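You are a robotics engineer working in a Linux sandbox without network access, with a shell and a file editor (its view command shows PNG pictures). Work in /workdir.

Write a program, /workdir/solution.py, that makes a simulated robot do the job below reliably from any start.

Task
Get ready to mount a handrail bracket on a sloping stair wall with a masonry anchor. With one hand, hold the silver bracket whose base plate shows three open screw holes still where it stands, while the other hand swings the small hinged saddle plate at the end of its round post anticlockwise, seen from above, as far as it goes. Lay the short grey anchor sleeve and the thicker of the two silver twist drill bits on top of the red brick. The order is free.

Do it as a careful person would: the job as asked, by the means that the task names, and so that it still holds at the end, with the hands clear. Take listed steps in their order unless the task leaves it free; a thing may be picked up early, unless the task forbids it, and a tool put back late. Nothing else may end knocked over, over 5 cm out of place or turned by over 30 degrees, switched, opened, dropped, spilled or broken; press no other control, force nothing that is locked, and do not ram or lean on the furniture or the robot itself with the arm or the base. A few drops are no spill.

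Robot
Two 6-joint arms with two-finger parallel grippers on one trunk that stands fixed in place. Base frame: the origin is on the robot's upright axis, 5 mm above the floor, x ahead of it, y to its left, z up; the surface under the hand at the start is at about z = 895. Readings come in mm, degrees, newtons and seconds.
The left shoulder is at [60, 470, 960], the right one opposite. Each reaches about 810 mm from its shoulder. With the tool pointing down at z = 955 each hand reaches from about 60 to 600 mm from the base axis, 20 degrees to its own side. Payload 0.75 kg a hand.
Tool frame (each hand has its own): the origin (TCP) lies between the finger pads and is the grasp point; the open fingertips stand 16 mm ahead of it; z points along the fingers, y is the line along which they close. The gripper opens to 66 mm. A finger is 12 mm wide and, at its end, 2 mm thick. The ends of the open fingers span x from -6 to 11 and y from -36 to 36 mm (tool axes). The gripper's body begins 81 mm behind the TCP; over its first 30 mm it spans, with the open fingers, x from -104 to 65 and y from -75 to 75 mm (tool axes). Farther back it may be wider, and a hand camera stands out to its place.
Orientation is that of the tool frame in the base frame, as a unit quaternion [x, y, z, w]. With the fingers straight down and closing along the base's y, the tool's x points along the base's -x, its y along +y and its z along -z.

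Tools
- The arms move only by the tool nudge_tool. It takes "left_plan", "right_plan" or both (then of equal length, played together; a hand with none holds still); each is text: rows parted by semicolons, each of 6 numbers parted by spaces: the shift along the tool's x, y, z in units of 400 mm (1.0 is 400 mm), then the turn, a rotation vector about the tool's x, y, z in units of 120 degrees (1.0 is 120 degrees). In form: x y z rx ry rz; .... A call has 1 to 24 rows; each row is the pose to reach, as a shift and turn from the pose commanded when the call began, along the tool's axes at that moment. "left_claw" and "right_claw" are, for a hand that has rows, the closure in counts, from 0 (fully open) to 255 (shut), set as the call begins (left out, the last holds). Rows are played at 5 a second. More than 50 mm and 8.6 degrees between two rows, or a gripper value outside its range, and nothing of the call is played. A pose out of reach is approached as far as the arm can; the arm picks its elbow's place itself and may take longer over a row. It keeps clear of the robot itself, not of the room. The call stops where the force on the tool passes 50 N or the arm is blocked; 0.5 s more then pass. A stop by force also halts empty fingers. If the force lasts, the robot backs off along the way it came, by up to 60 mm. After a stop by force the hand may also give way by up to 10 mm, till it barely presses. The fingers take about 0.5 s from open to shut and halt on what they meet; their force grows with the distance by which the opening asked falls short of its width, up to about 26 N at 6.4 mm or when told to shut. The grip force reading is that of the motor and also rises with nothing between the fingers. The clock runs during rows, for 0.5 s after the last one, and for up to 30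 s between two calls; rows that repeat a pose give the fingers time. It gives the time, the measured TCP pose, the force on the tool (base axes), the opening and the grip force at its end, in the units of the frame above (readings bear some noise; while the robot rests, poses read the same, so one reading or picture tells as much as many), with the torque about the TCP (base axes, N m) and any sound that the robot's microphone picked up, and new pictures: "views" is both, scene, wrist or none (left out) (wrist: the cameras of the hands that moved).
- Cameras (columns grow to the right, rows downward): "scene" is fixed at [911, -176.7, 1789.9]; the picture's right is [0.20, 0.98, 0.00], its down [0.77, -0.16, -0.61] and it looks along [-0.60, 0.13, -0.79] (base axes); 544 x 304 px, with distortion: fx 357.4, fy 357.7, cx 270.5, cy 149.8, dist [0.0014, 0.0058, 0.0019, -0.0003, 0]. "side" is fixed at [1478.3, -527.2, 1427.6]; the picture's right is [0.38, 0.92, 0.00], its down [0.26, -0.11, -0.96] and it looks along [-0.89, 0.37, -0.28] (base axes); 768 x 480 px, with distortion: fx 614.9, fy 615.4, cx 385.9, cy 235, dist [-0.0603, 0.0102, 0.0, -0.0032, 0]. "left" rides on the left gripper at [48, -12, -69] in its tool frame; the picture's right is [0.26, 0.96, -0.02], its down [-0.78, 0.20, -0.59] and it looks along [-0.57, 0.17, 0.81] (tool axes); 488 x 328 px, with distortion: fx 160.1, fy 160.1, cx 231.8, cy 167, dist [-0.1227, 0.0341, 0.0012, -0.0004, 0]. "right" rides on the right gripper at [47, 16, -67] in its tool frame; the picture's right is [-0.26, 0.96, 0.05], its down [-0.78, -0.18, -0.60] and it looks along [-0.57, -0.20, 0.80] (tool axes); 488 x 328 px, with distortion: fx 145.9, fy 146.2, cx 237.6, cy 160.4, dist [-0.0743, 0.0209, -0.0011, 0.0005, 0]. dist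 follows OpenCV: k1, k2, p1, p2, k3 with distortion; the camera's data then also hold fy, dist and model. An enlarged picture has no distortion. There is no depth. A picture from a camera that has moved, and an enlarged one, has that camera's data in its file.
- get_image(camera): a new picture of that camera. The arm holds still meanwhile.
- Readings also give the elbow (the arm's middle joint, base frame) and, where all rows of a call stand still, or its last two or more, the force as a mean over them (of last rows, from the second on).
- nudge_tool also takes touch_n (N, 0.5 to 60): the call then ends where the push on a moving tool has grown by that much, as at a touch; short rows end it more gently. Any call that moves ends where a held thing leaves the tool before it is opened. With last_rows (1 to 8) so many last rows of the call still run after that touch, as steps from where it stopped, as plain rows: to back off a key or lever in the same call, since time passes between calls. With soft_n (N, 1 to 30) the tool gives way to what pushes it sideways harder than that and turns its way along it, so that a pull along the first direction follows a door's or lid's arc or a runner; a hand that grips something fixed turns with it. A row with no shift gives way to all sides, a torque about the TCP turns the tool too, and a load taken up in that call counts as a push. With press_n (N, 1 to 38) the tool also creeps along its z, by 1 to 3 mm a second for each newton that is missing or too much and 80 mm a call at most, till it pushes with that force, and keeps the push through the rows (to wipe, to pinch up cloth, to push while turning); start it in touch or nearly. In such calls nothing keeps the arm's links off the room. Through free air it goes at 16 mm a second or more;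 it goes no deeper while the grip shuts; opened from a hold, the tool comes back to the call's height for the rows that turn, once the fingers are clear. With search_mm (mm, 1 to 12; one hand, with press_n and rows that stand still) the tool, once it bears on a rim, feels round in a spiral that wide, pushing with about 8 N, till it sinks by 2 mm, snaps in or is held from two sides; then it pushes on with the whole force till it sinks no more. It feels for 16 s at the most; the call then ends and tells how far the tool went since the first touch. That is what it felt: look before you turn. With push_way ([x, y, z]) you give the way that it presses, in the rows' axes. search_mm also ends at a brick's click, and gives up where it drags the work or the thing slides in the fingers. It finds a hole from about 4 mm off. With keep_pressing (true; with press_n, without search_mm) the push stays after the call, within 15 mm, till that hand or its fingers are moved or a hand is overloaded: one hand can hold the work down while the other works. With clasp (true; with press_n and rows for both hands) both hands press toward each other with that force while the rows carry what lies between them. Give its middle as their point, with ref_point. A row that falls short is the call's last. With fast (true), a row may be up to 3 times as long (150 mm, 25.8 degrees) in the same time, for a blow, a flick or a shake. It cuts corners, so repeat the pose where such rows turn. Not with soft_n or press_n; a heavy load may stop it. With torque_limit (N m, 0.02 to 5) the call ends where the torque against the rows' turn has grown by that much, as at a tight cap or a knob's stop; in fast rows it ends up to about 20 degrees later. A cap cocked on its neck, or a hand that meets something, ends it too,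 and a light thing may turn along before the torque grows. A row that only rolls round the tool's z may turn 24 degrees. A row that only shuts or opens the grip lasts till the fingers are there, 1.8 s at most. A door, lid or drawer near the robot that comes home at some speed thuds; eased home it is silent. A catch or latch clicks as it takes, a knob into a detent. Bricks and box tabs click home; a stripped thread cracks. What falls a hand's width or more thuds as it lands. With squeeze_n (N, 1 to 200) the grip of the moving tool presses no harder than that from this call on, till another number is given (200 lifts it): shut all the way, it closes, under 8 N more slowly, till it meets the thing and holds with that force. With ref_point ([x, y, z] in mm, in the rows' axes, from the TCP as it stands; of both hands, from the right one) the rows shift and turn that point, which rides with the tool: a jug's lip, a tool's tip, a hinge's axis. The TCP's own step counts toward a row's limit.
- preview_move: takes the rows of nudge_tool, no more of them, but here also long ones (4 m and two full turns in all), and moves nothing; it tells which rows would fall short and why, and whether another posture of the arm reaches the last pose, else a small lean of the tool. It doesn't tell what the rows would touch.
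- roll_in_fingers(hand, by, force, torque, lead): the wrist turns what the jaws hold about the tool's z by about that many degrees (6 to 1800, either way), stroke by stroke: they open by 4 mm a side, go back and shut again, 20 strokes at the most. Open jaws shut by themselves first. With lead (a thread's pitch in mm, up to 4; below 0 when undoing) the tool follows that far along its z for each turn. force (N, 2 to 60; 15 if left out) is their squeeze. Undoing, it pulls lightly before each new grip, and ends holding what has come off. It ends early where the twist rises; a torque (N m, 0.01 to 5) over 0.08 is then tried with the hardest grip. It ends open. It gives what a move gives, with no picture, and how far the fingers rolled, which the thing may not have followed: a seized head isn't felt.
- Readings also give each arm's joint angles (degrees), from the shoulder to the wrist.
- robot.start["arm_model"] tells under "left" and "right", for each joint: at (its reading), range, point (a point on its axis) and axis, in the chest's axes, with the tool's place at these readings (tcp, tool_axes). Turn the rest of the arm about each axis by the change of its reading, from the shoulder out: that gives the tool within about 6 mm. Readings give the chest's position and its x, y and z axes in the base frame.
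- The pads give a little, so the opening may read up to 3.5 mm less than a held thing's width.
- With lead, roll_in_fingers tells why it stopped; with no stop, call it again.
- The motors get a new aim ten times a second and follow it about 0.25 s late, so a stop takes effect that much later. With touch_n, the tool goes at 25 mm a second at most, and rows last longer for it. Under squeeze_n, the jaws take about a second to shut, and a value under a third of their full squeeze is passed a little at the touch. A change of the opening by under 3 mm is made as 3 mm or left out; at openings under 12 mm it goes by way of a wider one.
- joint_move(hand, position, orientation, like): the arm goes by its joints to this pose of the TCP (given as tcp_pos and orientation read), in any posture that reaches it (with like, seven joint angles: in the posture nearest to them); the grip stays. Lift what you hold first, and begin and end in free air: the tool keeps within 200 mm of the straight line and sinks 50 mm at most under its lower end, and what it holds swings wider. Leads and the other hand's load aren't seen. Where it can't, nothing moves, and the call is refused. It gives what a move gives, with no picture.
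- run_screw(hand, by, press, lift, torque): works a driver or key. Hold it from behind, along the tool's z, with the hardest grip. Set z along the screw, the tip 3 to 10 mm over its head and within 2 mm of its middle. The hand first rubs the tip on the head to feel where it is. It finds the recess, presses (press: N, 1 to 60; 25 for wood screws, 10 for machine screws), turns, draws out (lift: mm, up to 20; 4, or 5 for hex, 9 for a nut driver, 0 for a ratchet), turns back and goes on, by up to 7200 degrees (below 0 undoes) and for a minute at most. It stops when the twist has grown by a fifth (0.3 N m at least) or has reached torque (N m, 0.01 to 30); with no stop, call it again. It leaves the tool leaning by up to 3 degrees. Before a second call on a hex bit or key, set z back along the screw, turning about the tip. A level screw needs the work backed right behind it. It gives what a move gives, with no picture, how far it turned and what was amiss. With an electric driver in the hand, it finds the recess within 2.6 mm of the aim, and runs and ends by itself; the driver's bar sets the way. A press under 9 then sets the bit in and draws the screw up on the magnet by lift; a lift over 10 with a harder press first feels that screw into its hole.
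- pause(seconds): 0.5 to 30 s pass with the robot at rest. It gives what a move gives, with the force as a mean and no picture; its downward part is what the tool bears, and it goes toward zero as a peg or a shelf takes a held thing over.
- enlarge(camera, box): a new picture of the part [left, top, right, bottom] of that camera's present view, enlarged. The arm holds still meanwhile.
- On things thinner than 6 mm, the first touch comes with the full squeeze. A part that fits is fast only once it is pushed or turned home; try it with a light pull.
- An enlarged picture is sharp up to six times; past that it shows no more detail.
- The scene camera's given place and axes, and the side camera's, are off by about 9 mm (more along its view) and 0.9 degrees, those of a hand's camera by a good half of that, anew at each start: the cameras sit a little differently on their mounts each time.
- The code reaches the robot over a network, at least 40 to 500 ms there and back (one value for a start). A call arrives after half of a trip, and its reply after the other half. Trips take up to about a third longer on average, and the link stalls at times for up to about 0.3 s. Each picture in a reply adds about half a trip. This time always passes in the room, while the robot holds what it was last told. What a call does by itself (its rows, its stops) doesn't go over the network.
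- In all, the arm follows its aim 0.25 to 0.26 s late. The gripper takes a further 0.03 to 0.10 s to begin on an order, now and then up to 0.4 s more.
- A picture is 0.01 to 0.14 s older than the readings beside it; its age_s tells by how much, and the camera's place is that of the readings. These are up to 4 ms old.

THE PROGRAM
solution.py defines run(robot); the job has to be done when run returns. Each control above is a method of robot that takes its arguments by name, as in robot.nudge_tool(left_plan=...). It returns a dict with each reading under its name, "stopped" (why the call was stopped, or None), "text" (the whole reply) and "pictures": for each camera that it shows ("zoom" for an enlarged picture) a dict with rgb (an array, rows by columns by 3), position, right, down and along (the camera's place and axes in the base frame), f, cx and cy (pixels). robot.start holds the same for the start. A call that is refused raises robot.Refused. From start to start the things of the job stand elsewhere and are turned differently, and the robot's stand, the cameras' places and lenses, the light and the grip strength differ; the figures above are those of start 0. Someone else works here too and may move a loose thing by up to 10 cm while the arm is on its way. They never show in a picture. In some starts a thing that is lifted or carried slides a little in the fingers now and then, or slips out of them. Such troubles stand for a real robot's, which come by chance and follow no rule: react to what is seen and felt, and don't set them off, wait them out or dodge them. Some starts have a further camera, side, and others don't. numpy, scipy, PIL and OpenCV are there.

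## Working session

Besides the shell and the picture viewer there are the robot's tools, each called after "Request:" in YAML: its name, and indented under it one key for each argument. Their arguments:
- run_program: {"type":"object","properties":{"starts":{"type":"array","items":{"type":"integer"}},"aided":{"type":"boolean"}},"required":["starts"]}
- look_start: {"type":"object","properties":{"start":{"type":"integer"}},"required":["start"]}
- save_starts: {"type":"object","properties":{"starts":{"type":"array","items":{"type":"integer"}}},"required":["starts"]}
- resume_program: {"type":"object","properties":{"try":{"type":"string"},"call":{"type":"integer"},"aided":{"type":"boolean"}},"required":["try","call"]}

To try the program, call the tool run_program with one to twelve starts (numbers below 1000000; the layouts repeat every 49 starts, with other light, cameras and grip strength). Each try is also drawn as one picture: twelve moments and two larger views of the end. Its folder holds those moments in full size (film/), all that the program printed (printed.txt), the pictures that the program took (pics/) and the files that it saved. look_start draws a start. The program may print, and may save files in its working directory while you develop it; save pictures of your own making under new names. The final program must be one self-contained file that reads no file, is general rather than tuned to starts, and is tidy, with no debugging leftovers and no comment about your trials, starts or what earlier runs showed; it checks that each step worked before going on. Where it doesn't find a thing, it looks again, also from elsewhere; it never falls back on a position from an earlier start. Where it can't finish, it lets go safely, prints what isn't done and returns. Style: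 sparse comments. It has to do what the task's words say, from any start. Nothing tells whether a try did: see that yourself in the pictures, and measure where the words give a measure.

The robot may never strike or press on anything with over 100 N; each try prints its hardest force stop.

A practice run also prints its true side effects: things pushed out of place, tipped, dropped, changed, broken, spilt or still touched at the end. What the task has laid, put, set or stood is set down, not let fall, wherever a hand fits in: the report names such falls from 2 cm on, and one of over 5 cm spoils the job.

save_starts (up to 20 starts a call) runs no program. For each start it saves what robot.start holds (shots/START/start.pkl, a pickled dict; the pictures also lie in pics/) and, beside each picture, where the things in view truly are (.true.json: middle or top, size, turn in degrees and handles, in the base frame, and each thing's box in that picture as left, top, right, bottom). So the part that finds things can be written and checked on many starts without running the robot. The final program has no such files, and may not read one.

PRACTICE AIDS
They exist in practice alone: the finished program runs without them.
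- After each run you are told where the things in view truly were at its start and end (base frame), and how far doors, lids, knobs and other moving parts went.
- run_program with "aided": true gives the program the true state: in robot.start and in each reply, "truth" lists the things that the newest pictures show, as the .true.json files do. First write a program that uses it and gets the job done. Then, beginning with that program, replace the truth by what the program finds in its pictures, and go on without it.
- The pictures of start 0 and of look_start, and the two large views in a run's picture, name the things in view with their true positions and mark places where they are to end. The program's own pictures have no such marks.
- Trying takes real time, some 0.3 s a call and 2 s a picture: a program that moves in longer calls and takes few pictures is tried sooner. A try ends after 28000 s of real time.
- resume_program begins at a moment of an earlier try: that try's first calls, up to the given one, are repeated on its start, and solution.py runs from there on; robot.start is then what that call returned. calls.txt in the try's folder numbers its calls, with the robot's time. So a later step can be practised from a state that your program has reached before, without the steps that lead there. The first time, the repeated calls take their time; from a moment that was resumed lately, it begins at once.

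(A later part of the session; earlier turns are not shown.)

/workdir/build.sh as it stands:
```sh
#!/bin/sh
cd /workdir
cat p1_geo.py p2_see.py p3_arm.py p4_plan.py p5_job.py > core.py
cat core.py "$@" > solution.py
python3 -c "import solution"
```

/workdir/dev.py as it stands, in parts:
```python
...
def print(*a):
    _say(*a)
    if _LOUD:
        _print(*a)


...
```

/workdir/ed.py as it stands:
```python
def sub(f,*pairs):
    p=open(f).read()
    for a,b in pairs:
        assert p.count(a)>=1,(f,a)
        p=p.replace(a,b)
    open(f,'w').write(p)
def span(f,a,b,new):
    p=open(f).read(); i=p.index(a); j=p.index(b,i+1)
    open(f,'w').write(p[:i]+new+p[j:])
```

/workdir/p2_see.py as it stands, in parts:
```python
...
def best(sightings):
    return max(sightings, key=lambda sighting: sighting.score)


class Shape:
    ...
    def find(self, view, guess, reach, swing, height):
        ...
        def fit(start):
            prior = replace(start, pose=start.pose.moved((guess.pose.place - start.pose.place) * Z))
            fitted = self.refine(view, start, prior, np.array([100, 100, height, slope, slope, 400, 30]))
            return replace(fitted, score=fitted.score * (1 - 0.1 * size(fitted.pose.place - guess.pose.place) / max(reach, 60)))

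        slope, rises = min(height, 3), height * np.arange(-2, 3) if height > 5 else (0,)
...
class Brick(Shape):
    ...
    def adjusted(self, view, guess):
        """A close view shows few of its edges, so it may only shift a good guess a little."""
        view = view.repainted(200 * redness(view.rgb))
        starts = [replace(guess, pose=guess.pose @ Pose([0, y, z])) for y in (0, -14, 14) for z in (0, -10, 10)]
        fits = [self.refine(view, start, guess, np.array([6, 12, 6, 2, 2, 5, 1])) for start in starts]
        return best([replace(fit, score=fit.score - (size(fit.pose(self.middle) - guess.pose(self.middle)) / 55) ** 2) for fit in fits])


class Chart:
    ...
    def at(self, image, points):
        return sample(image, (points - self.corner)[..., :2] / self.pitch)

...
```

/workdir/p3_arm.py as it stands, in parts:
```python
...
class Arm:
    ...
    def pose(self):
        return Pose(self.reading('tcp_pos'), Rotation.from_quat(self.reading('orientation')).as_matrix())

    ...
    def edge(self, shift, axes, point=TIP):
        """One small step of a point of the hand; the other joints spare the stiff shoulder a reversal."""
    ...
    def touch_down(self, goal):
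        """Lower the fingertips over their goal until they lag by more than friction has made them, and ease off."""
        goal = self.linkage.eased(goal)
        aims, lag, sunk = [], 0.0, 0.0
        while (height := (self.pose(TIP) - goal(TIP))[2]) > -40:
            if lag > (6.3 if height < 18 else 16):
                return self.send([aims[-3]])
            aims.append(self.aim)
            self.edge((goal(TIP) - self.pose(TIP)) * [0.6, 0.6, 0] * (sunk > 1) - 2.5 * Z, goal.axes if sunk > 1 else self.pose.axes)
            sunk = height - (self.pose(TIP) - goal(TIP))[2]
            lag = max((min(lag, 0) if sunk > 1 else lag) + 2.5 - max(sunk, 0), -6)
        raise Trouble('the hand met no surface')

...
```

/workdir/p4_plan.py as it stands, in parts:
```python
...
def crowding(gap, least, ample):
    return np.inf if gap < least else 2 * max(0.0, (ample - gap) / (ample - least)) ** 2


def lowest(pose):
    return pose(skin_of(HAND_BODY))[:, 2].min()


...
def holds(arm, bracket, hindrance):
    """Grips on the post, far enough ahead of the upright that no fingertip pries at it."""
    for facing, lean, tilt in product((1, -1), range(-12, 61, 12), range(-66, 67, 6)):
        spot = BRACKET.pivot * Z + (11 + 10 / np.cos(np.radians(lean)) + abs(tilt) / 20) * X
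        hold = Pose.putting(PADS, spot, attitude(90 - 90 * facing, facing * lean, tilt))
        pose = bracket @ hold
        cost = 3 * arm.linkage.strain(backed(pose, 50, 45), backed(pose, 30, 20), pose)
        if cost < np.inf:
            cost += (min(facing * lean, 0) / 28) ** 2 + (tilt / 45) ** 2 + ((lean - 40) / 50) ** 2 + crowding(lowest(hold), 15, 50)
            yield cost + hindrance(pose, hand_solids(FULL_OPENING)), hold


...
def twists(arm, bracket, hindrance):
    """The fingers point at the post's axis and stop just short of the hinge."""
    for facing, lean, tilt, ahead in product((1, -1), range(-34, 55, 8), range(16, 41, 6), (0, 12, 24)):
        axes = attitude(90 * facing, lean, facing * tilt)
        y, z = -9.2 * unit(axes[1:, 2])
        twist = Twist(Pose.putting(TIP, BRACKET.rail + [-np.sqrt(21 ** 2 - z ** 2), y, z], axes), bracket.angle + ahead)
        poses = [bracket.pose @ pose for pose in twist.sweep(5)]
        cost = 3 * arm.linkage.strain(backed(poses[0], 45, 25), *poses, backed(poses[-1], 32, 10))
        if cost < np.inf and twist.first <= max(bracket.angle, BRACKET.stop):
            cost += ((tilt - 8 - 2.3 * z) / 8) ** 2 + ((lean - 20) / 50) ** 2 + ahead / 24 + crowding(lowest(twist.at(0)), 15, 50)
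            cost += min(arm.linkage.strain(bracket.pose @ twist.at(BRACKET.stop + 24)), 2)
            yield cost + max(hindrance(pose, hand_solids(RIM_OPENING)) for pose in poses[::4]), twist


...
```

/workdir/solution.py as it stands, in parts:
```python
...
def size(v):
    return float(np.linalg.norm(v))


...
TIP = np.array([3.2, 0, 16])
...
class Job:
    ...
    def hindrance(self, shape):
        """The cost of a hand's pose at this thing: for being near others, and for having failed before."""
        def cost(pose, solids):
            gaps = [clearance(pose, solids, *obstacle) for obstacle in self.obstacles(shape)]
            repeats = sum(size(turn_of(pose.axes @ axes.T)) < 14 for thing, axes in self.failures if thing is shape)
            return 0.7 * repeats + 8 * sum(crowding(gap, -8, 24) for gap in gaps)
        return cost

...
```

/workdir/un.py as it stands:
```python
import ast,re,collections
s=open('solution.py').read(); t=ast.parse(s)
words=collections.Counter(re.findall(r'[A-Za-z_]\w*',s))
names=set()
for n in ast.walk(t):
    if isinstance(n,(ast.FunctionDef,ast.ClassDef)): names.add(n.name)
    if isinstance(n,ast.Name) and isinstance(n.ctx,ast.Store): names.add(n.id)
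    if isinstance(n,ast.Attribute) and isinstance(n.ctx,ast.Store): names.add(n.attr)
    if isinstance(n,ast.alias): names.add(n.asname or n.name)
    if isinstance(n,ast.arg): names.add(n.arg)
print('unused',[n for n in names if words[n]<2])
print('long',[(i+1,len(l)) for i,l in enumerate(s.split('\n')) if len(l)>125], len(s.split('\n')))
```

```bash
cd /workdir && PYTHONPATH=. python3 - <<'E'
from ed import *
sub('p2_see.py',
('''            return replace(fitted, score=fitted.score * (1 - 0.1 * size(fitted.pose.place - guess.pose.place) / max(reach, 60)))
''','''            astray = size(fitted.pose.place - guess.pose.place) / max(reach, 60)
            return replace(fitted, score=fitted.score * (1 - 0.1 * astray))
'''),
('''        return best([replace(fit, score=fit.score - (size(fit.pose(self.middle) - guess.pose(self.middle)) / 55) ** 2) for fit in fits])
''','''        middle = guess.pose(self.middle)
        return best([replace(fit, score=fit.score - (size(fit.pose(self.middle) - middle) / 55) ** 2) for fit in fits])
'''))
sub('p3_arm.py',
('''            self.edge((goal(TIP) - self.pose(TIP)) * [0.6, 0.6, 0] * (sunk > 1) - 2.5 * Z, goal.axes if sunk > 1 else self.pose.axes)
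''','''            over = goal if sunk > 1 else self.pose
            self.edge((over(TIP) - self.pose(TIP)) * [0.6, 0.6, 0] - 2.5 * Z, over.axes)
'''))
sub('p4_plan.py',
('''            cost += (min(facing * lean, 0) / 28) ** 2 + (tilt / 45) ** 2 + ((lean - 40) / 50) ** 2 + crowding(lowest(hold), 15, 50)
            yield cost + hindrance(''','''            cost += (min(facing * lean, 0) / 28) ** 2 + (tilt / 45) ** 2 + ((lean - 40) / 50) ** 2
            yield cost + crowding(lowest(hold), 15, 50) + hindrance('''),
(''' + ahead / 24 + crowding(lowest(twist.at(0)), 15, 50)
''',''' + ahead / 24
            cost += crowding(lowest(twist.at(0)), 15, 50)
'''))
E
./build.sh && python3 un.py; grep -n "truth\|open(\|pickle\|debug" solution.py; cp solution.py cand_054.py
```

```text
unused ['__call__', 'run', '__matmul__']
long [(799, 126)] 1623
```

Request:
run_program:
  starts: [392,393,394,395,396,397,398,399,400,401]

```text
start 392: the program ran to its end; ended at 500 s after 599 calls; force stops 0; side effects: none; picture: runs/054_start392/film.png
truly, at the start (base frame, mm): bare handrail bracket middle [303.0, 136.0, 932.0], turned 172.0 degrees; bracket saddle middle [294.0, 70.0, 961.0], turned to -0.0 degrees (shut -40.0, open 40.0); lead anchor middle [445.0, 239.0, 899.0], turned -114.0 degrees; brick middle [610.0, 236.0, 927.0], turned 102.0 degrees; thick masonry bit middle [475.0, 213.0, 899.0], turned -30.0 degrees; drill speed slider middle [451.0, -412.0, 1138.0], slid to 0.0 (shut 0.0, open 12.0); hammer drill middle [458.0, -409.0, 1035.0], turned 116.0 degrees; drill direction switch middle [471.0, -402.0, 1075.0], slid to -0.0 (shut -5.0, open 5.0); drill trigger middle [488.0, -394.0, 1057.0], slid to -0.0 (shut 0.0, open 8.0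); drill mode collar middle [509.0, -384.0, 1105.0], turned to 45.0 degrees (shut 0.0, open 90.0); pointed pan-head screw middle [439.0, 284.0, 899.0], turned 27.0 degrees; drill chuck middle [539.0, -369.0, 1105.0], turned to 0.0 degrees (shut 0.0, open 150.0); safety goggles middle [426.0, -609.0, 931.0], turned 107.0 degrees; battery pack middle [478.0, -399.0, 919.0], turned 116.0 degrees; pack release button middle [530.0, -373.0, 914.0], turned to -0.0 degrees (shut 0.0, open 12.0); machine screw middle [526.0, 57.0, 898.0], turned 85.0 degrees
truly, at the end (base frame, mm): bare handrail bracket middle [303.0, 136.0, 932.0], turned 173.0 degrees; bracket saddle middle [299.0, 71.0, 961.0], turned to 40.0 degrees (shut -40.0, open 40.0); lead anchor middle [593.0, 235.0, 965.0], turned 100.0 degrees; brick middle [609.0, 237.0, 927.0], turned 102.0 degrees; thick masonry bit middle [599.0, 264.0, 964.0], turned -50.0 degrees; drill speed slider middle [451.0, -412.0, 1138.0], slid to 0.0 (shut 0.0, open 12.0); hammer drill middle [458.0, -409.0, 1035.0], turned 116.0 degrees; drill direction switch middle [471.0, -402.0, 1075.0], slid to -0.0 (shut -5.0, open 5.0); drill mode collar middle [509.0, -384.0, 1105.0], turned to 45.0 degrees (shut 0.0, open 90.0); drill trigger middle [488.0, -394.0, 1057.0], slid to -0.0 (shut 0.0, open 8.0); drill chuck middle [539.0, -369.0, 1105.0], turned to 0.0 degrees (shut 0.0, open 150.0); pointed pan-head screw middle [439.0, 284.0, 899.0], turned 27.0 degrees; battery pack middle [478.0, -399.0, 919.0], turned 116.0 degrees; pack release button middle [530.0, -373.0, 914.0], turned to -0.0 degrees (shut 0.0, open 12.0); thin masonry bit middle [530.0, -190.0, 897.0], turned -61.0 degrees; safety goggles middle [426.0, -609.0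, 931.0], turned 107.0 degrees
truly, parts that move: bracket saddle turns from -40 (shut) to 40 (open) degrees: -0 at the start, -0.1 to 40 on the way, 40 at the end; drill speed slider slides from 0 (shut) to 12 (open) mm: 0 at the start, 0 to 0 on the way, 0 at the end; drill direction switch slides from -5 (shut) to 5 (open) mm: -0 at the start, -0 to -0 on the way, -0 at the end; drill trigger slides from 0 (shut) to 8 (open) mm: -0 at the start, -0 to -0 on the way, -0 at the end; drill mode collar turns from 0 (shut) to 90 (open) degrees: 45 at the start, 45 to 45 on the way, 45 at the end; drill chuck turns from 0 (shut) to 150 (open) degrees: 0 at the start, 0 to 0 on the way, 0 at the end; pack release button turns from 0 (shut) to 12 (open) degrees: -0 at the start, -0 to -0 on the way, -0 at the end
anchor sleeve: the anchor sleeve is nowhere in sight
anchor sleeve: the anchor sleeve is nowhere in sight

start 393: the program ran to its end; ended at 355 s after 245 calls; force stops 0; side effects: none; picture: runs/054_start393/film.png
truly, at the start (base frame, mm): bare handrail bracket middle [362.0, 46.0, 929.0], turned -144.0 degrees; bracket saddle middle [401.0, -8.0, 958.0], turned to -0.0 degrees (shut -40.0, open 40.0); lead anchor middle [461.0, 152.0, 896.0], turned -115.0 degrees; brick middle [612.0, 119.0, 924.0], turned 87.0 degrees; thick masonry bit middle [490.0, 127.0, 896.0], turned -31.0 degrees; pointed pan-head screw middle [454.0, 198.0, 896.0], turned 27.0 degrees; machine screw middle [533.0, -54.0, 896.0], turned 66.0 degrees; machine screw middle [540.0, -30.0, 896.0], turned 84.0 degrees; concrete screw middle [535.0, -157.0, 896.0], turned -70.0 degrees; concrete screw middle [536.0, -166.0, 896.0], turned -65.0 degrees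; concrete screw middle [536.0, -175.0, 896.0], turned -61.0 degrees; thin masonry bit middle [541.0, -277.0, 894.0], turned -62.0 degrees; bracket cover plate middle [646.0, -146.0, 895.0], turned 8.0 degrees
truly, at the end (base frame, mm): bare handrail bracket middle [361.0, 45.0, 929.0], turned -141.0 degrees; bracket saddle middle [405.0, -4.0, 958.0], turned to 40.0 degrees (shut -40.0, open 40.0); lead anchor middle [603.0, 94.0, 962.0], turned -138.0 degrees; brick middle [610.0, 115.0, 924.0], turned 88.0 degrees; thick masonry bit middle [614.0, 161.0, 961.0], turned 27.0 degrees; drill speed slider middle [451.0, -486.0, 1135.0], slid to 0.0 (shut 0.0, open 12.0); hammer drill middle [458.0, -488.0, 1032.0], turned 80.0 degrees; drill direction switch middle [473.0, -490.0, 1072.0], slid to -0.0 (shut -5.0, open 5.0); drill trigger middle [491.0, -494.0, 1054.0], slid to -0.0 (shut 0.0, open 8.0); drill mode collar middle [515.0, -498.0, 1102.0], turned to 45.0 degrees (shut 0.0, open 90.0); drill chuck middle [547.0, -504.0, 1102.0], turned to 0.0 degrees (shut 0.0, open 150.0); pointed pan-head screw middle [454.0, 198.0, 896.0], turned 27.0 degrees; battery pack middle [480.0, -492.0, 917.0], turned 80.0 degrees; blow-out pump middle [352.0, 600.0, 913.0], turned -176.0 degrees; thin masonry bit middle [541.0, -277.0, 894.0], turned -62.0 degrees
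truly, parts that move: bracket saddle turns from -40 (shut) to 40 (open) degrees: -0 at the start, -0 to 40 on the way, 40 at the end; drill speed slider slides from 0 (shut) to 12 (open) mm: 0 at the start, 0 to 0 on the way, 0 at the end; drill direction switch slides from -5 (shut) to 5 (open) mm: -0 at the start, -0 to -0 on the way, -0 at the end; drill trigger slides from 0 (shut) to 8 (open) mm: -0 at the start, -0 to -0 on the way, -0 at the end; drill mode collar turns from 0 (shut) to 90 (open) degrees: 45 at the start, 45 to 45 on the way, 45 at the end; drill chuck turns from 0 (shut) to 150 (open) degrees: 0 at the start, 0 to 0 on the way, 0 at the end

start 394: the program ran to its end; ended at 415 s after 300 calls; force stops 0; side effects: none; picture: runs/054_start394/film.png
truly, at the start (base frame, mm): bare handrail bracket middle [299.0, 107.0, 939.0], turned 160.0 degrees; bracket saddle middle [277.0, 45.0, 968.0], turned to -0.0 degrees (shut -40.0, open 40.0); lead anchor middle [467.0, 244.0, 907.0], turned -118.0 degrees; brick middle [615.0, 229.0, 935.0], turned 91.0 degrees; thick masonry bit middle [495.0, 217.0, 906.0], turned -34.0 degrees; drill speed slider middle [449.0, -406.0, 1145.0], slid to 0.0 (shut 0.0, open 12.0); hammer drill middle [454.0, -400.0, 1043.0], turned 146.0 degrees; drill direction switch middle [462.0, -387.0, 1083.0], slid to -0.0 (shut -5.0, open 5.0); drill trigger middle [472.0, -372.0, 1065.0], slid to -0.0 (shut 0.0, open 8.0); drill mode collar middle [485.0, -352.0, 1112.0], turned to 45.0 degrees (shut 0.0, open 90.0); drill chuck middle [504.0, -324.0, 1112.0], turned to 0.0 degrees (shut 0.0, open 150.0); safety goggles middle [397.0, -601.0, 936.0], turned 104.0 degrees; battery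 pack middle [466.0, -381.0, 927.0], turned 146.0 degrees; pointed pan-head screw middle [463.0, 290.0, 907.0], turned 24.0 degrees; pack release button middle [499.0, -332.0, 922.0], turned to -0.0 degrees (shut 0.0, open 12.0); covered handrail bracket middle [632.0, -580.0, 939.0], turned -161.0 degrees
truly, at the end (base frame, mm): bare handrail bracket middle [299.0, 106.0, 939.0], turned 160.0 degrees; bracket saddle middle [279.0, 44.0, 968.0], turned to 40.0 degrees (shut -40.0, open 40.0); lead anchor middle [607.0, 210.0, 972.0], turned 29.0 degrees; brick middle [615.0, 229.0, 935.0], turned 91.0 degrees; thick masonry bit middle [618.0, 265.0, 971.0], turned -150.0 degrees; drill speed slider middle [449.0, -406.0, 1145.0], slid to 0.0 (shut 0.0, open 12.0); hammer drill middle [454.0, -400.0, 1043.0], turned 146.0 degrees; drill direction switch middle [462.0, -387.0, 1083.0], slid to -0.0 (shut -5.0, open 5.0); drill mode collar middle [485.0, -352.0, 1112.0], turned to 45.0 degrees (shut 0.0, open 90.0); drill trigger middle [472.0, -372.0, 1065.0], slid to -0.0 (shut 0.0, open 8.0); drill chuck middle [504.0, -324.0, 1112.0], turned to 0.0 degrees (shut 0.0, open 150.0); battery pack middle [466.0, -381.0, 927.0], turned 146.0 degrees; pointed pan-head screw middle [463.0, 290.0, 907.0], turned 24.0 degrees; pack release button middle [499.0, -332.0, 922.0], turned to -0.0 degrees (shut 0.0, open 12.0); safety goggles middle [397.0, -601.0, 936.0], turned 104.0 degrees; thin masonry bit middle [525.0, -189.0, 905.0], turned -65.0 degrees
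truly, parts that move: bracket saddle turns from -40 (shut) to 40 (open) degrees: -0 at the start, -0 to 40 on the way, 40 at the end; drill speed slider slides from 0 (shut) to 12 (open) mm: 0 at the start, 0 to 0 on the way, 0 at the end; drill direction switch slides from -5 (shut) to 5 (open) mm: -0 at the start, -0 to -0 on the way, -0 at the end; drill trigger slides from 0 (shut) to 8 (open) mm: -0 at the start, -0 to -0 on the way, -0 at the end; drill mode collar turns from 0 (shut) to 90 (open) degrees: 45 at the start, 45 to 45 on the way, 45 at the end; drill chuck turns from 0 (shut) to 150 (open) degrees: 0 at the start, 0 to 0 on the way, 0 at the end; pack release button turns from 0 (shut) to 12 (open) degrees: -0 at the start, -0 to -0 on the way, -0 at the end

start 395: the program ran to its end; ended at 333 s after 261 calls; force stops 0; side effects: none; picture: runs/054_start395/film.png
truly, at the start (base frame, mm): bare handrail bracket middle [413.0, 80.0, 943.0], turned -149.0 degrees; bracket saddle middle [448.0, 23.0, 972.0], turned to 0.0 degrees (shut -40.0, open 40.0); lead anchor middle [498.0, 195.0, 911.0], turned -118.0 degrees; brick middle [631.0, 176.0, 939.0], turned 102.0 degrees; thick masonry bit middle [526.0, 168.0, 910.0], turned -34.0 degrees; drill speed slider middle [474.0, -441.0, 1150.0], slid to 0.0 (shut 0.0, open 12.0); hammer drill middle [478.0, -434.0, 1047.0], turned 151.0 degrees; drill direction switch middle [485.0, -421.0, 1087.0], slid to -0.0 (shut -5.0, open 5.0); drill trigger middle [494.0, -405.0, 1069.0], slid to -0.0 (shut 0.0, open 8.0); drill mode collar middle [506.0, -384.0, 1116.0], turned to 45.0 degrees (shut 0.0, open 90.0); drill chuck middle [522.0, -355.0, 1116.0], turned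 to 0.0 degrees (shut 0.0, open 150.0); pointed pan-head screw middle [494.0, 241.0, 911.0], turned 24.0 degrees; battery pack middle [489.0, -415.0, 931.0], turned 151.0 degrees; safety goggles middle [428.0, -649.0, 942.0], turned 104.0 degrees; pack release button middle [517.0, -363.0, 926.0], turned to -0.0 degrees (shut 0.0, open 12.0); machine screw middle [567.0, 9.0, 910.0], turned 81.0 degrees
truly, at the end (base frame, mm): bare handrail bracket middle [414.0, 81.0, 943.0], turned -149.0 degrees; bracket saddle middle [450.0, 27.0, 972.0], turned to 40.0 degrees (shut -40.0, open 40.0); lead anchor middle [627.0, 164.0, 976.0], turned -123.0 degrees; brick middle [631.0, 176.0, 939.0], turned 102.0 degrees; thick masonry bit middle [626.0, 214.0, 975.0], turned -123.0 degrees; drill speed slider middle [474.0, -441.0, 1150.0], slid to 0.0 (shut 0.0, open 12.0); drill mode collar middle [506.0, -384.0, 1116.0], turned to 45.0 degrees (shut 0.0, open 90.0); drill direction switch middle [485.0, -421.0, 1087.0], slid to -0.0 (shut -5.0, open 5.0); hammer drill middle [478.0, -434.0, 1047.0], turned 151.0 degrees; drill chuck middle [522.0, -355.0, 1116.0], turned to 0.0 degrees (shut 0.0, open 150.0); drill trigger middle [494.0, -405.0, 1069.0], slid to -0.0 (shut 0.0, open 8.0); battery pack middle [489.0, -415.0, 931.0], turned 151.0 degrees; pack release button middle [517.0, -363.0, 926.0], turned to -0.0 degrees (shut 0.0, open 12.0); pointed pan-head screw middle [494.0, 241.0, 911.0], turned 24.0 degrees; thin masonry bit middle [556.0, -237.0, 909.0], turned -65.0 degrees
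truly, parts that move: bracket saddle turns from -40 (shut) to 40 (open) degrees: 0 at the start, 0 to 40 on the way, 40 at the end; drill speed slider slides from 0 (shut) to 12 (open) mm: 0 at the start, 0 to 0 on the way, 0 at the end; drill direction switch slides from -5 (shut) to 5 (open) mm: -0 at the start, -0 to -0 on the way, -0 at the end; drill trigger slides from 0 (shut) to 8 (open) mm: -0 at the start, -0 to -0 on the way, -0 at the end; drill mode collar turns from 0 (shut) to 90 (open) degrees: 45 at the start, 45 to 45 on the way, 45 at the end; drill chuck turns from 0 (shut) to 150 (open) degrees: 0 at the start, 0 to 0 on the way, 0 at the end; pack release button turns from 0 (shut) to 12 (open) degrees: -0 at the start, -0 to -0 on the way, -0 at the end

start 396: the program ran to its end; ended at 377 s after 250 calls; force stops 0; side effects: none; picture: runs/054_start396/film.png
truly, at the start (base frame, mm): bare handrail bracket middle [341.0, 94.0, 946.0], turned -165.0 degrees; bracket saddle middle [358.0, 30.0, 975.0], turned to -0.0 degrees (shut -40.0, open 40.0); lead anchor middle [481.0, 186.0, 913.0], turned -111.0 degrees; brick middle [622.0, 185.0, 941.0], turned 114.0 degrees; thick masonry bit middle [512.0, 162.0, 913.0], turned -27.0 degrees; pointed pan-head screw middle [472.0, 231.0, 913.0], turned 30.0 degrees; machine screw middle [566.0, -15.0, 913.0], turned 70.0 degrees; concrete screw middle [575.0, -117.0, 913.0], turned -66.0 degrees; concrete screw middle [577.0, -126.0, 913.0], turned -62.0 degrees; concrete screw middle [577.0, -136.0, 913.0], turned -57.0 degrees; machine screw middle [572.0, 9.0, 913.0], turned 88.0 degrees; thin masonry bit middle [589.0, -237.0, 911.0], turned -58.0 degrees
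truly, at the end (base frame, mm): bare handrail bracket middle [342.0, 94.0, 946.0], turned -163.0 degrees; bracket saddle middle [364.0, 32.0, 975.0], turned to 40.0 degrees (shut -40.0, open 40.0); lead anchor middle [631.0, 164.0, 979.0], turned -111.0 degrees; brick middle [621.0, 185.0, 941.0], turned 114.0 degrees; thick masonry bit middle [605.0, 224.0, 978.0], turned -111.0 degrees; drill speed slider middle [511.0, -455.0, 1152.0], slid to 0.0 (shut 0.0, open 12.0); hammer drill middle [519.0, -455.0, 1049.0], turned 97.0 degrees; drill trigger middle [552.0, -450.0, 1071.0], slid to -0.0 (shut 0.0, open 8.0); drill mode collar middle [576.0, -447.0, 1119.0], turned to 45.0 degrees (shut 0.0, open 90.0); drill chuck middle [608.0, -443.0, 1119.0], turned to 0.0 degrees (shut 0.0, open 150.0); pointed pan-head screw middle [472.0, 231.0, 913.0], turned 30.0 degrees; battery pack middle [541.0, -452.0, 934.0], turned 97.0 degrees
truly, parts that move: bracket saddle turns from -40 (shut) to 40 (open) degrees: -0 at the start, -0 to 40 on the way, 40 at the end; drill speed slider slides from 0 (shut) to 12 (open) mm: 0 at the start, 0 to 0 on the way, 0 at the end; drill direction switch slides from -5 (shut) to 5 (open) mm: -0 at the start, -0 to -0 on the way, -0 at the end; drill trigger slides from 0 (shut) to 8 (open) mm: -0 at the start, -0 to -0 on the way, -0 at the end; drill mode collar turns from 0 (shut) to 90 (open) degrees: 45 at the start, 45 to 45 on the way, 45 at the end; drill chuck turns from 0 (shut) to 150 (open) degrees: 0 at the start, 0 to 0 on the way, 0 at the end

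start 397: the program ran to its end; ended at 300 s after 296 calls; force stops 0; side effects: none; picture: runs/054_start397/film.png
truly, at the start (base frame, mm): bare handrail bracket middle [336.0, 14.0, 939.0], turned 141.0 degrees; bracket saddle middle [294.0, -37.0, 968.0], turned to 0.0 degrees (shut -40.0, open 40.0); lead anchor middle [438.0, 175.0, 907.0], turned -111.0 degrees; brick middle [583.0, 189.0, 935.0], turned -76.0 degrees; thick masonry bit middle [468.0, 151.0, 906.0], turned -27.0 degrees; pointed pan-head screw middle [429.0, 220.0, 907.0], turned 30.0 degrees; machine screw middle [522.0, -26.0, 906.0], turned 69.0 degrees; concrete screw middle [530.0, -129.0, 907.0], turned -66.0 degrees; concrete screw middle [532.0, -137.0, 907.0], turned -62.0 degrees; machine screw middle [528.0, -2.0, 906.0], turned 88.0 degrees; concrete screw middle [532.0, -147.0, 907.0], turned -58.0 degrees; thin masonry bit middle [543.0, -249.0, 905.0], turned -58.0 degrees; drill chuck middle [541.0, -386.0, 1112.0], turned to 0.0 degrees (shut 0.0, open 150.0); drill mode collar middle [524.0, -415.0, 1112.0], turned to 45.0 degrees (shut 0.0, open 90.0); bracket cover plate middle [640.0, -112.0, 906.0], turned 11.0 degrees; drill trigger middle [512.0, -435.0, 1065.0], slid to -0.0 (shut 0.0, open 8.0)
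truly, at the end (base frame, mm): bare handrail bracket middle [337.0, 13.0, 939.0], turned 140.0 degrees; bracket saddle middle [298.0, -39.0, 968.0], turned to 40.0 degrees (shut -40.0, open 40.0); lead anchor middle [592.0, 160.0, 972.0], turned -152.0 degrees; brick middle [585.0, 188.0, 935.0], turned -76.0 degrees; thick masonry bit middle [576.0, 216.0, 971.0], turned -47.0 degrees; drill mode collar middle [524.0, -415.0, 1112.0], turned to 45.0 degrees (shut 0.0, open 90.0); hammer drill middle [495.0, -464.0, 1043.0], turned 149.0 degrees; drill chuck middle [541.0, -386.0, 1112.0], turned to 0.0 degrees (shut 0.0, open 150.0); drill trigger middle [512.0, -435.0, 1065.0], slid to -0.0 (shut 0.0, open 8.0); pointed pan-head screw middle [429.0, 220.0, 907.0], turned 30.0 degrees; battery pack middle [506.0, -445.0, 927.0], turned 149.0 degrees; pack release button middle [536.0, -394.0, 922.0], turned to -0.0 degrees (shut 0.0, open 12.0); thin masonry bit middle [543.0, -249.0, 905.0], turned -58.0 degrees; blow-out pump middle [303.0, 616.0, 923.0], turned -173.0 degrees
truly, parts that move: bracket saddle turns from -40 (shut) to 40 (open) degrees: 0 at the start, 0 to 40 on the way, 40 at the end; drill chuck turns from 0 (shut) to 150 (open) degrees: 0 at the start, 0 to 0 on the way, 0 at the end; drill mode collar turns from 0 (shut) to 90 (open) degrees: 45 at the start, 45 to 45 on the way, 45 at the end; drill trigger slides from 0 (shut) to 8 (open) mm: -0 at the start, -0 to -0 on the way, -0 at the end; pack release button turns from 0 (shut) to 12 (open) degrees: -0 at the start, -0 to -0 on the way, -0 at the end

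start 398: the program ran to its end; ended at 315 s after 284 calls; force stops 0; side effects: none; picture: runs/054_start398/film.png
truly, at the start (base frame, mm): bare handrail bracket middle [354.0, -124.0, 931.0], turned 170.0 degrees; bracket saddle middle [343.0, -190.0, 960.0], turned to -0.0 degrees (shut -40.0, open 40.0); lead anchor middle [487.0, -32.0, 898.0], turned -121.0 degrees; brick middle [628.0, -57.0, 926.0], turned 100.0 degrees; thick masonry bit middle [514.0, -60.0, 898.0], turned -36.0 degrees; pointed pan-head screw middle [486.0, 14.0, 898.0], turned 21.0 degrees; machine screw middle [539.0, -244.0, 897.0], turned 60.0 degrees; machine screw middle [548.0, -221.0, 897.0], turned 79.0 degrees; concrete screw middle [531.0, -347.0, 898.0], turned -75.0 degrees; concrete screw middle [531.0, -356.0, 898.0], turned -71.0 degrees; concrete screw middle [529.0, -365.0, 898.0], turned -67.0 degrees; thin masonry bit middle [525.0, -467.0, 896.0], turned -67.0 degrees
truly, at the end (base frame, mm): bare handrail bracket middle [356.0, -124.0, 931.0], turned 170.0 degrees; bracket saddle middle [348.0, -188.0, 960.0], turned to 40.0 degrees (shut -40.0, open 40.0); lead anchor middle [601.0, 3.0, 963.0], turned -139.0 degrees; brick middle [628.0, -57.0, 926.0], turned 100.0 degrees; thick masonry bit middle [648.0, -84.0, 963.0], turned -49.0 degrees; blow-out pump middle [423.0, 424.0, 914.0], turned 178.0 degrees; drill speed slider middle [425.0, -675.0, 1137.0], slid to 0.0 (shut 0.0, open 12.0); hammer drill middle [432.0, -676.0, 1034.0], turned 82.0 degrees; concrete screw middle [531.0, -347.0, 898.0], turned -75.0 degrees; concrete screw middle [529.0, -365.0, 898.0], turned -67.0 degrees; concrete screw middle [531.0, -356.0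, 898.0], turned -71.0 degrees; drill trigger middle [465.0, -680.0, 1056.0], slid to -0.0 (shut 0.0, open 8.0); drill mode collar middle [489.0, -683.0, 1104.0], turned to 45.0 degrees (shut 0.0, open 90.0); machine screw middle [539.0, -244.0, 897.0], turned 60.0 degrees; thin masonry bit middle [525.0, -467.0, 896.0], turned -67.0 degrees; hole brush middle [535.0, 442.0, 902.0], turned 179.0 degrees
truly, parts that move: bracket saddle turns from -40 (shut) to 40 (open) degrees: -0 at the start, -0 to 40 on the way, 40 at the end; drill speed slider slides from 0 (shut) to 12 (open) mm: 0 at the start, 0 to 0 on the way, 0 at the end; drill trigger slides from 0 (shut) to 8 (open) mm: -0 at the start, -0 to -0 on the way, -0 at the end; drill mode collar turns from 0 (shut) to 90 (open) degrees: 45 at the start, 45 to 45 on the way, 45 at the end

start 399: the program ran to its end; ended at 329 s after 317 calls; force stops 0; side effects: none; picture: runs/054_start399/film.png
truly, at the start (base frame, mm): bare handrail bracket middle [368.0, 96.0, 945.0], turned 148.0 degrees; bracket saddle middle [333.0, 40.0, 974.0], turned to -0.0 degrees (shut -40.0, open 40.0); lead anchor middle [517.0, 235.0, 913.0], turned -113.0 degrees; brick middle [669.0, 219.0, 941.0], turned 94.0 degrees; thick masonry bit middle [547.0, 210.0, 912.0], turned -29.0 degrees; drill speed slider middle [536.0, -402.0, 1151.0], slid to 0.0 (shut 0.0, open 12.0); hammer drill middle [543.0, -398.0, 1049.0], turned 121.0 degrees; drill direction switch middle [556.0, -391.0, 1088.0], slid to -0.0 (shut -5.0, open 5.0); drill trigger middle [572.0, -381.0, 1070.0], slid to -0.0 (shut 0.0, open 8.0); pointed pan-head screw middle [509.0, 280.0, 912.0], turned 29.0 degrees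; drill mode collar middle [592.0, -369.0, 1118.0], turned to 45.0 degrees (shut 0.0, open 90.0); drill chuck middle [620.0, -352.0, 1118.0], turned to 0.0 degrees (shut 0.0, open 150.0); battery pack middle [562.0, -387.0, 933.0], turned 121.0 degrees; safety goggles middle [524.0, -613.0, 944.0], turned 109.0 degrees; pack release button middle [612.0, -357.0, 928.0], turned to -0.0 degrees (shut 0.0, open 12.0); machine screw middle [603.0, 56.0, 912.0], turned 87.0 degrees
truly, at the end (base frame, mm): bare handrail bracket middle [366.0, 96.0, 945.0], turned 147.0 degrees; bracket saddle middle [334.0, 39.0, 974.0], turned to 40.0 degrees (shut -40.0, open 40.0); lead anchor middle [665.0, 194.0, 978.0], turned -146.0 degrees; brick middle [668.0, 218.0, 941.0], turned 94.0 degrees; thick masonry bit middle [668.0, 255.0, 977.0], turned -146.0 degrees; drill speed slider middle [536.0, -402.0, 1151.0], slid to 0.0 (shut 0.0, open 12.0); hammer drill middle [543.0, -398.0, 1049.0], turned 121.0 degrees; drill direction switch middle [556.0, -391.0, 1088.0], slid to -0.0 (shut -5.0, open 5.0); drill trigger middle [572.0, -381.0, 1070.0], slid to -0.0 (shut 0.0, open 8.0); drill mode collar middle [592.0, -369.0, 1118.0], turned to 45.0 degrees (shut 0.0, open 90.0); drill chuck middle [620.0, -352.0, 1118.0], turned to 0.0 degrees (shut 0.0, open 150.0); pointed pan-head screw middle [509.0, 280.0, 912.0], turned 29.0 degrees; battery pack middle [562.0, -387.0, 933.0], turned 121.0 degrees
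truly, parts that move: bracket saddle turns from -40 (shut) to 40 (open) degrees: -0 at the start, -0 to 40 on the way, 40 at the end; drill speed slider slides from 0 (shut) to 12 (open) mm: 0 at the start, 0 to 0 on the way, 0 at the end; drill direction switch slides from -5 (shut) to 5 (open) mm: -0 at the start, -0 to -0 on the way, -0 at the end; drill trigger slides from 0 (shut) to 8 (open) mm: -0 at the start, -0 to -0 on the way, -0 at the end; drill mode collar turns from 0 (shut) to 90 (open) degrees: 45 at the start, 45 to 45 on the way, 45 at the end; drill chuck turns from 0 (shut) to 150 (open) degrees: 0 at the start, 0 to 0 on the way, 0 at the end; pack release button turns from 0 (shut) to 12 (open) degrees: -0 at the start, -0 to -0 on the way, -0 at the end

start 400: the program ran to its end; ended at 251 s after 251 calls; force stops 0; side effects: none; picture: runs/054_start400/film.png
truly, at the start (base frame, mm): bare handrail bracket middle [317.0, 37.0, 934.0], turned -177.0 degrees; bracket saddle middle [321.0, -30.0, 963.0], turned to -0.0 degrees (shut -40.0, open 40.0); lead anchor middle [446.0, 202.0, 902.0], turned -111.0 degrees; brick middle [595.0, 211.0, 930.0], turned 101.0 degrees; thick masonry bit middle [477.0, 179.0, 901.0], turned -27.0 degrees; drill speed slider middle [506.0, -439.0, 1141.0], slid to 0.0 (shut 0.0, open 12.0); hammer drill middle [513.0, -435.0, 1038.0], turned 123.0 degrees; drill direction switch middle [525.0, -427.0, 1078.0], slid to -0.0 (shut -5.0, open 5.0); pointed pan-head screw middle [436.0, 248.0, 902.0], turned 31.0 degrees; drill trigger middle [541.0, -417.0, 1060.0], slid to -0.0 (shut 0.0, open 8.0); drill mode collar middle [561.0, -404.0, 1107.0], turned to 45.0 degrees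 (shut 0.0, open 90.0); drill chuck middle [589.0, -386.0, 1107.0], turned to 0.0 degrees (shut 0.0, open 150.0); battery pack middle [532.0, -423.0, 922.0], turned 123.0 degrees; safety goggles middle [478.0, -645.0, 930.0], turned 111.0 degrees; pack release button middle [581.0, -391.0, 917.0], turned to -0.0 degrees (shut 0.0, open 12.0); machine screw middle [537.0, 26.0, 901.0], turned 88.0 degrees
truly, at the end (base frame, mm): bare handrail bracket middle [316.0, 37.0, 934.0], turned -177.0 degrees; bracket saddle middle [323.0, -28.0, 963.0], turned to 40.0 degrees (shut -40.0, open 40.0); lead anchor middle [600.0, 179.0, 967.0], turned 117.0 degrees; brick middle [595.0, 211.0, 930.0], turned 101.0 degrees; thick masonry bit middle [590.0, 238.0, 966.0], turned -50.0 degrees; drill speed slider middle [506.0, -439.0, 1141.0], slid to 0.0 (shut 0.0, open 12.0); hammer drill middle [513.0, -435.0, 1038.0], turned 123.0 degrees; drill direction switch middle [525.0, -427.0, 1078.0], slid to -0.0 (shut -5.0, open 5.0); drill mode collar middle [561.0, -404.0, 1107.0], turned to 45.0 degrees (shut 0.0, open 90.0); drill trigger middle [541.0, -417.0, 1060.0], slid to -0.0 (shut 0.0, open 8.0); drill chuck middle [589.0, -386.0, 1107.0], turned to 0.0 degrees (shut 0.0, open 150.0); pointed pan-head screw middle [436.0, 248.0, 902.0], turned 31.0 degrees; battery pack middle [532.0, -423.0, 922.0], turned 123.0 degrees
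truly, parts that move: bracket saddle turns from -40 (shut) to 40 (open) degrees: -0 at the start, -0 to 40 on the way, 40 at the end; drill speed slider slides from 0 (shut) to 12 (open) mm: 0 at the start, 0 to 0 on the way, 0 at the end; drill direction switch slides from -5 (shut) to 5 (open) mm: -0 at the start, -0 to -0 on the way, -0 at the end; drill trigger slides from 0 (shut) to 8 (open) mm: -0 at the start, -0 to -0 on the way, -0 at the end; drill mode collar turns from 0 (shut) to 90 (open) degrees: 45 at the start, 45 to 45 on the way, 45 at the end; drill chuck turns from 0 (shut) to 150 (open) degrees: 0 at the start, 0 to 0 on the way, 0 at the end; pack release button turns from 0 (shut) to 12 (open) degrees: -0 at the start, -0 to -0 on the way, -0 at the end

start 401: the program ran to its end; ended at 421 s after 402 calls; force stops 0; side effects: none; picture: runs/054_start401/film.png
truly, at the start (base frame, mm): bare handrail bracket middle [458.0, 111.0, 941.0], turned 120.0 degrees; bracket saddle middle [401.0, 77.0, 970.0], turned to -0.0 degrees (shut -40.0, open 40.0); lead anchor middle [570.0, 209.0, 909.0], turned -122.0 degrees; brick middle [703.0, 161.0, 937.0], turned -94.0 degrees; thick masonry bit middle [596.0, 180.0, 908.0], turned -38.0 degrees; pointed pan-head screw middle [570.0, 255.0, 908.0], turned 19.0 degrees; concrete screw middle [605.0, -107.0, 908.0], turned -77.0 degrees; concrete screw middle [603.0, -125.0, 908.0], turned -68.0 degrees; concrete screw middle [606.0, -116.0, 908.0], turned -73.0 degrees; machine screw middle [616.0, -4.0, 908.0], turned 59.0 degrees; thin masonry bit middle [596.0, -227.0, 907.0], turned -69.0 degrees; machine screw middle [626.0, 18.0, 908.0], turned 77.0 degrees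; drill speed slider middle [482.0, -434.0, 1147.0], slid to 0.0 (shut 0.0, open 12.0); hammer drill middle [489.0, -432.0, 1045.0], turned 106.0 degrees; drill direction switch middle [504.0, -428.0, 1084.0], slid to -0.0 (shut -5.0, open 5.0); drill trigger middle [522.0, -423.0, 1066.0], slid to -0.0 (shut 0.0, open 8.0)
truly, at the end (base frame, mm): bare handrail bracket middle [459.0, 113.0, 941.0], turned 123.0 degrees; bracket saddle middle [407.0, 75.0, 970.0], turned to 40.0 degrees (shut -40.0, open 40.0); lead anchor middle [691.0, 148.0, 974.0], turned -109.0 degrees; brick middle [703.0, 161.0, 937.0], turned -94.0 degrees; thick masonry bit middle [708.0, 190.0, 973.0], turned -124.0 degrees; drill speed slider middle [482.0, -434.0, 1147.0], slid to 0.0 (shut 0.0, open 12.0); hammer drill middle [489.0, -432.0, 1045.0], turned 106.0 degrees; drill trigger middle [522.0, -423.0, 1066.0], slid to -0.0 (shut 0.0, open 8.0); drill mode collar middle [545.0, -417.0, 1114.0], turned to 45.0 degrees (shut 0.0, open 90.0); drill chuck middle [576.0, -408.0, 1114.0], turned to 0.0 degrees (shut 0.0, open 150.0); battery pack middle [511.0, -426.0, 929.0], turned 106.0 degrees; pack release button middle [567.0, -410.0, 924.0], turned to -0.0 degrees (shut 0.0, open 12.0)
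truly, parts that move: bracket saddle turns from -40 (shut) to 40 (open) degrees: -0 at the start, -0 to 40 on the way, 40 at the end; drill speed slider slides from 0 (shut) to 12 (open) mm: 0 at the start, 0 to 0 on the way, 0 at the end; drill direction switch slides from -5 (shut) to 5 (open) mm: -0 at the start, -0 to -0 on the way, -0 at the end; drill trigger slides from 0 (shut) to 8 (open) mm: -0 at the start, -0 to -0 on the way, -0 at the end; drill mode collar turns from 0 (shut) to 90 (open) degrees: 45 at the start, 45 to 45 on the way, 45 at the end; drill chuck turns from 0 (shut) to 150 (open) degrees: 0 at the start, 0 to 0 on the way, 0 at the end; pack release button turns from 0 (shut) to 12 (open) degrees: -0 at the start, -0 to -0 on the way, -0 at the end
anchor sleeve: the fingertips do not come down on the bench
```

View /workdir/runs/054_start392/film.png

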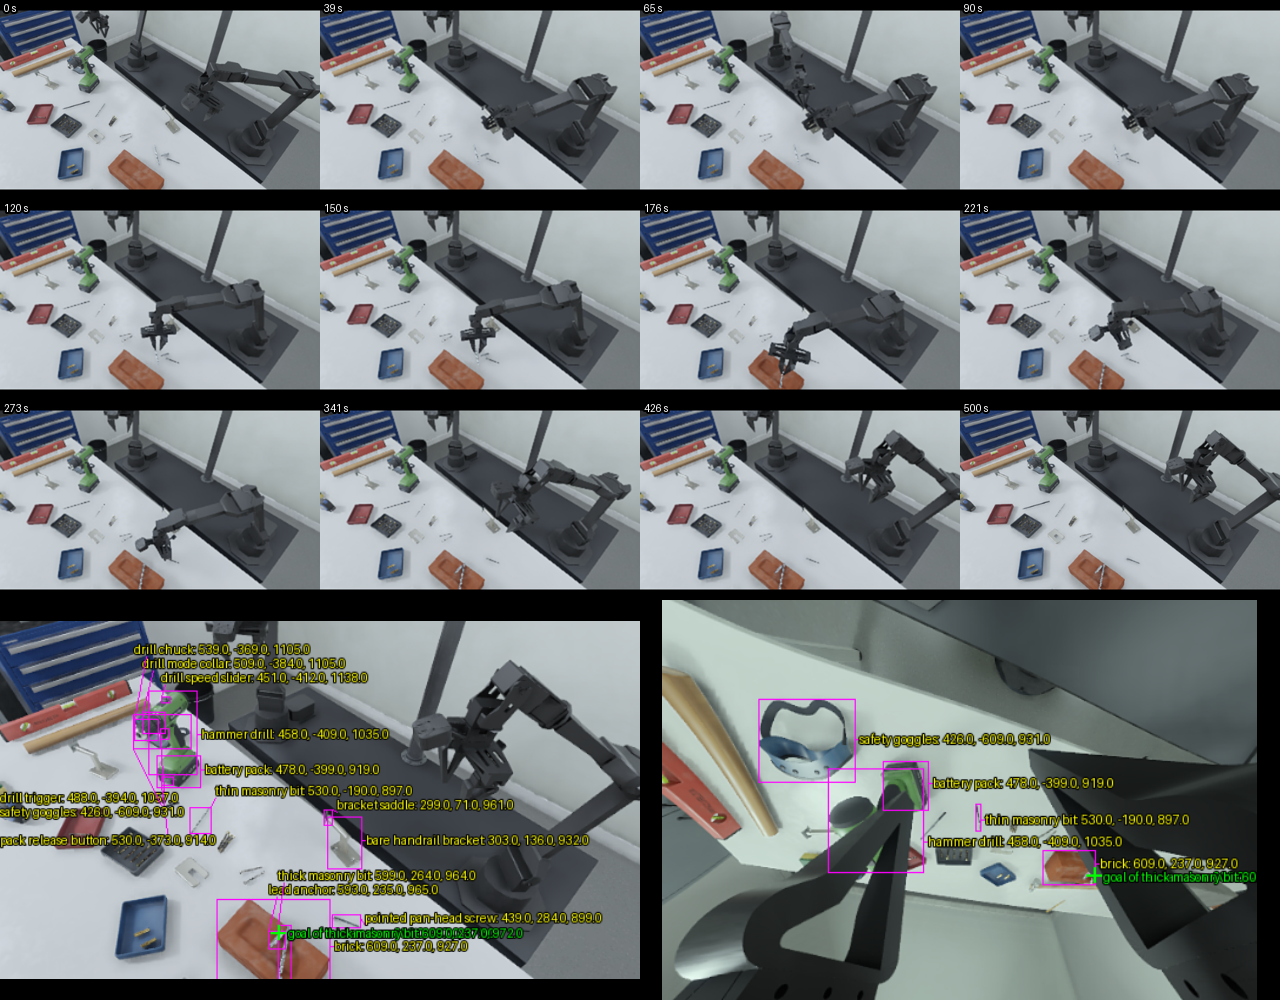

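```bash
cd /workdir && cp cand_054.py good_054.py; cat runs/054_start392/printed.txt; ls runs/054_start392/pics | grep png | wc -l; grep -n "enlarge" runs/054_start392/calls.txt | awk -F: '$1>225' | cut -c1-100 | head -24; ls runs/054_start392/pics | grep png | sed -n '1,200p' | tr '\n' ' ' | cut -c1-600
```

```text
anchor sleeve: the anchor sleeve is nowhere in sight
anchor sleeve: the anchor sleeve is nowhere in sight
314
244:244 252.8 s enlarge
277:277 286.3 s enlarge
278:278 286.8 s enlarge
314:314 327.2 s enlarge
315:315 327.9 s enlarge
316:316 328.1 s enlarge
317:317 328.2 s enlarge
318:318 328.4 s enlarge
320:320 331.7 s enlarge
321:321 331.9 s enlarge
322:322 332.1 s enlarge
323:323 332.3 s enlarge
324:324 332.4 s enlarge
325:325 332.6 s enlarge
326:326 332.8 s enlarge
327:327 333.0 s enlarge
328:328 333.2 s enlarge
330:330 336.8 s enlarge
331:331 337.6 s enlarge
332:332 337.7 s enlarge
333:333 337.9 s enlarge
334:334 338.1 s enlarge
336:336 341.2 s enlarge
337:337 341.4 s enlarge
000_left.png 000_right.png 000_scene.png 000_side.png 001_zoom.png 002_zoom.png 006_zoom.png 008_zoom.png 009_zoom.png 010_zoom.png 011_zoom.png 012_zoom.png 016_zoom.png 018_zoom.png 021_zoom.png 026_zoom.png 036_zoom.png 041_zoom.png 044_zoom.png 046_zoom.png 061_zoom.png 072_zoom.png 081_zoom.png 082_zoom.png 083_zoom.png 084_zoom.png 085_zoom.png 086_zoom.png 087_zoom.png 088_zoom.png 092_zoom.png 093_zoom.png 094_zoom.png 095_zoom.png 098_zoom.png 100_zoom.png 102_zoom.png 103_zoom.png 141_zoom.png 142_zoom.png 176_zoom.png 177_zoom.png 207_zoom.png 208_zoom.png 209_zoom.png 210_zoom.png 
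```

```bash
cd /workdir && python3 - <<'E'
import cv2,numpy as np,glob
f=sorted(glob.glob('runs/054_start392/pics/*zoom.png'))
print([x[-12:-9] for x in f[-12:]])
ims=[]
for n in ['322','328','330',f[-1][-12:-9]]:
    im=cv2.imread(f'runs/054_start392/pics/{n}_zoom.png'); ims.append(cv2.resize(im,(int(im.shape[1]*300/im.shape[0]),300)))
cv2.imwrite('v/a.png',np.hstack(ims))
E
cat runs/054_start392/pics/322_zoom.json | head -c 400; tail -5 runs/054_start392/calls.txt | cut -c1-80
```

```text
['627', '628', '629', '631', '632', '633', '634', '635', '636', '637', '638', '639']
595 496.1 s enlarge
596 496.3 s enlarge
597 496.5 s enlarge
598 496.7 s enlarge
599 500.1 s nudge_tool[ WARN:0@0.008] global loadsave.cpp:275 findDecoder imread_('runs/054_start392/pics/322_zoom.png'): can't open/read file: check file path/integrity
Traceback (most recent call last):
  File "<stdin>", line 6, in <module>
AttributeError: 'NoneType' object has no attribute 'shape'
cat: runs/054_start392/pics/322_zoom.json: No such file or directory
```

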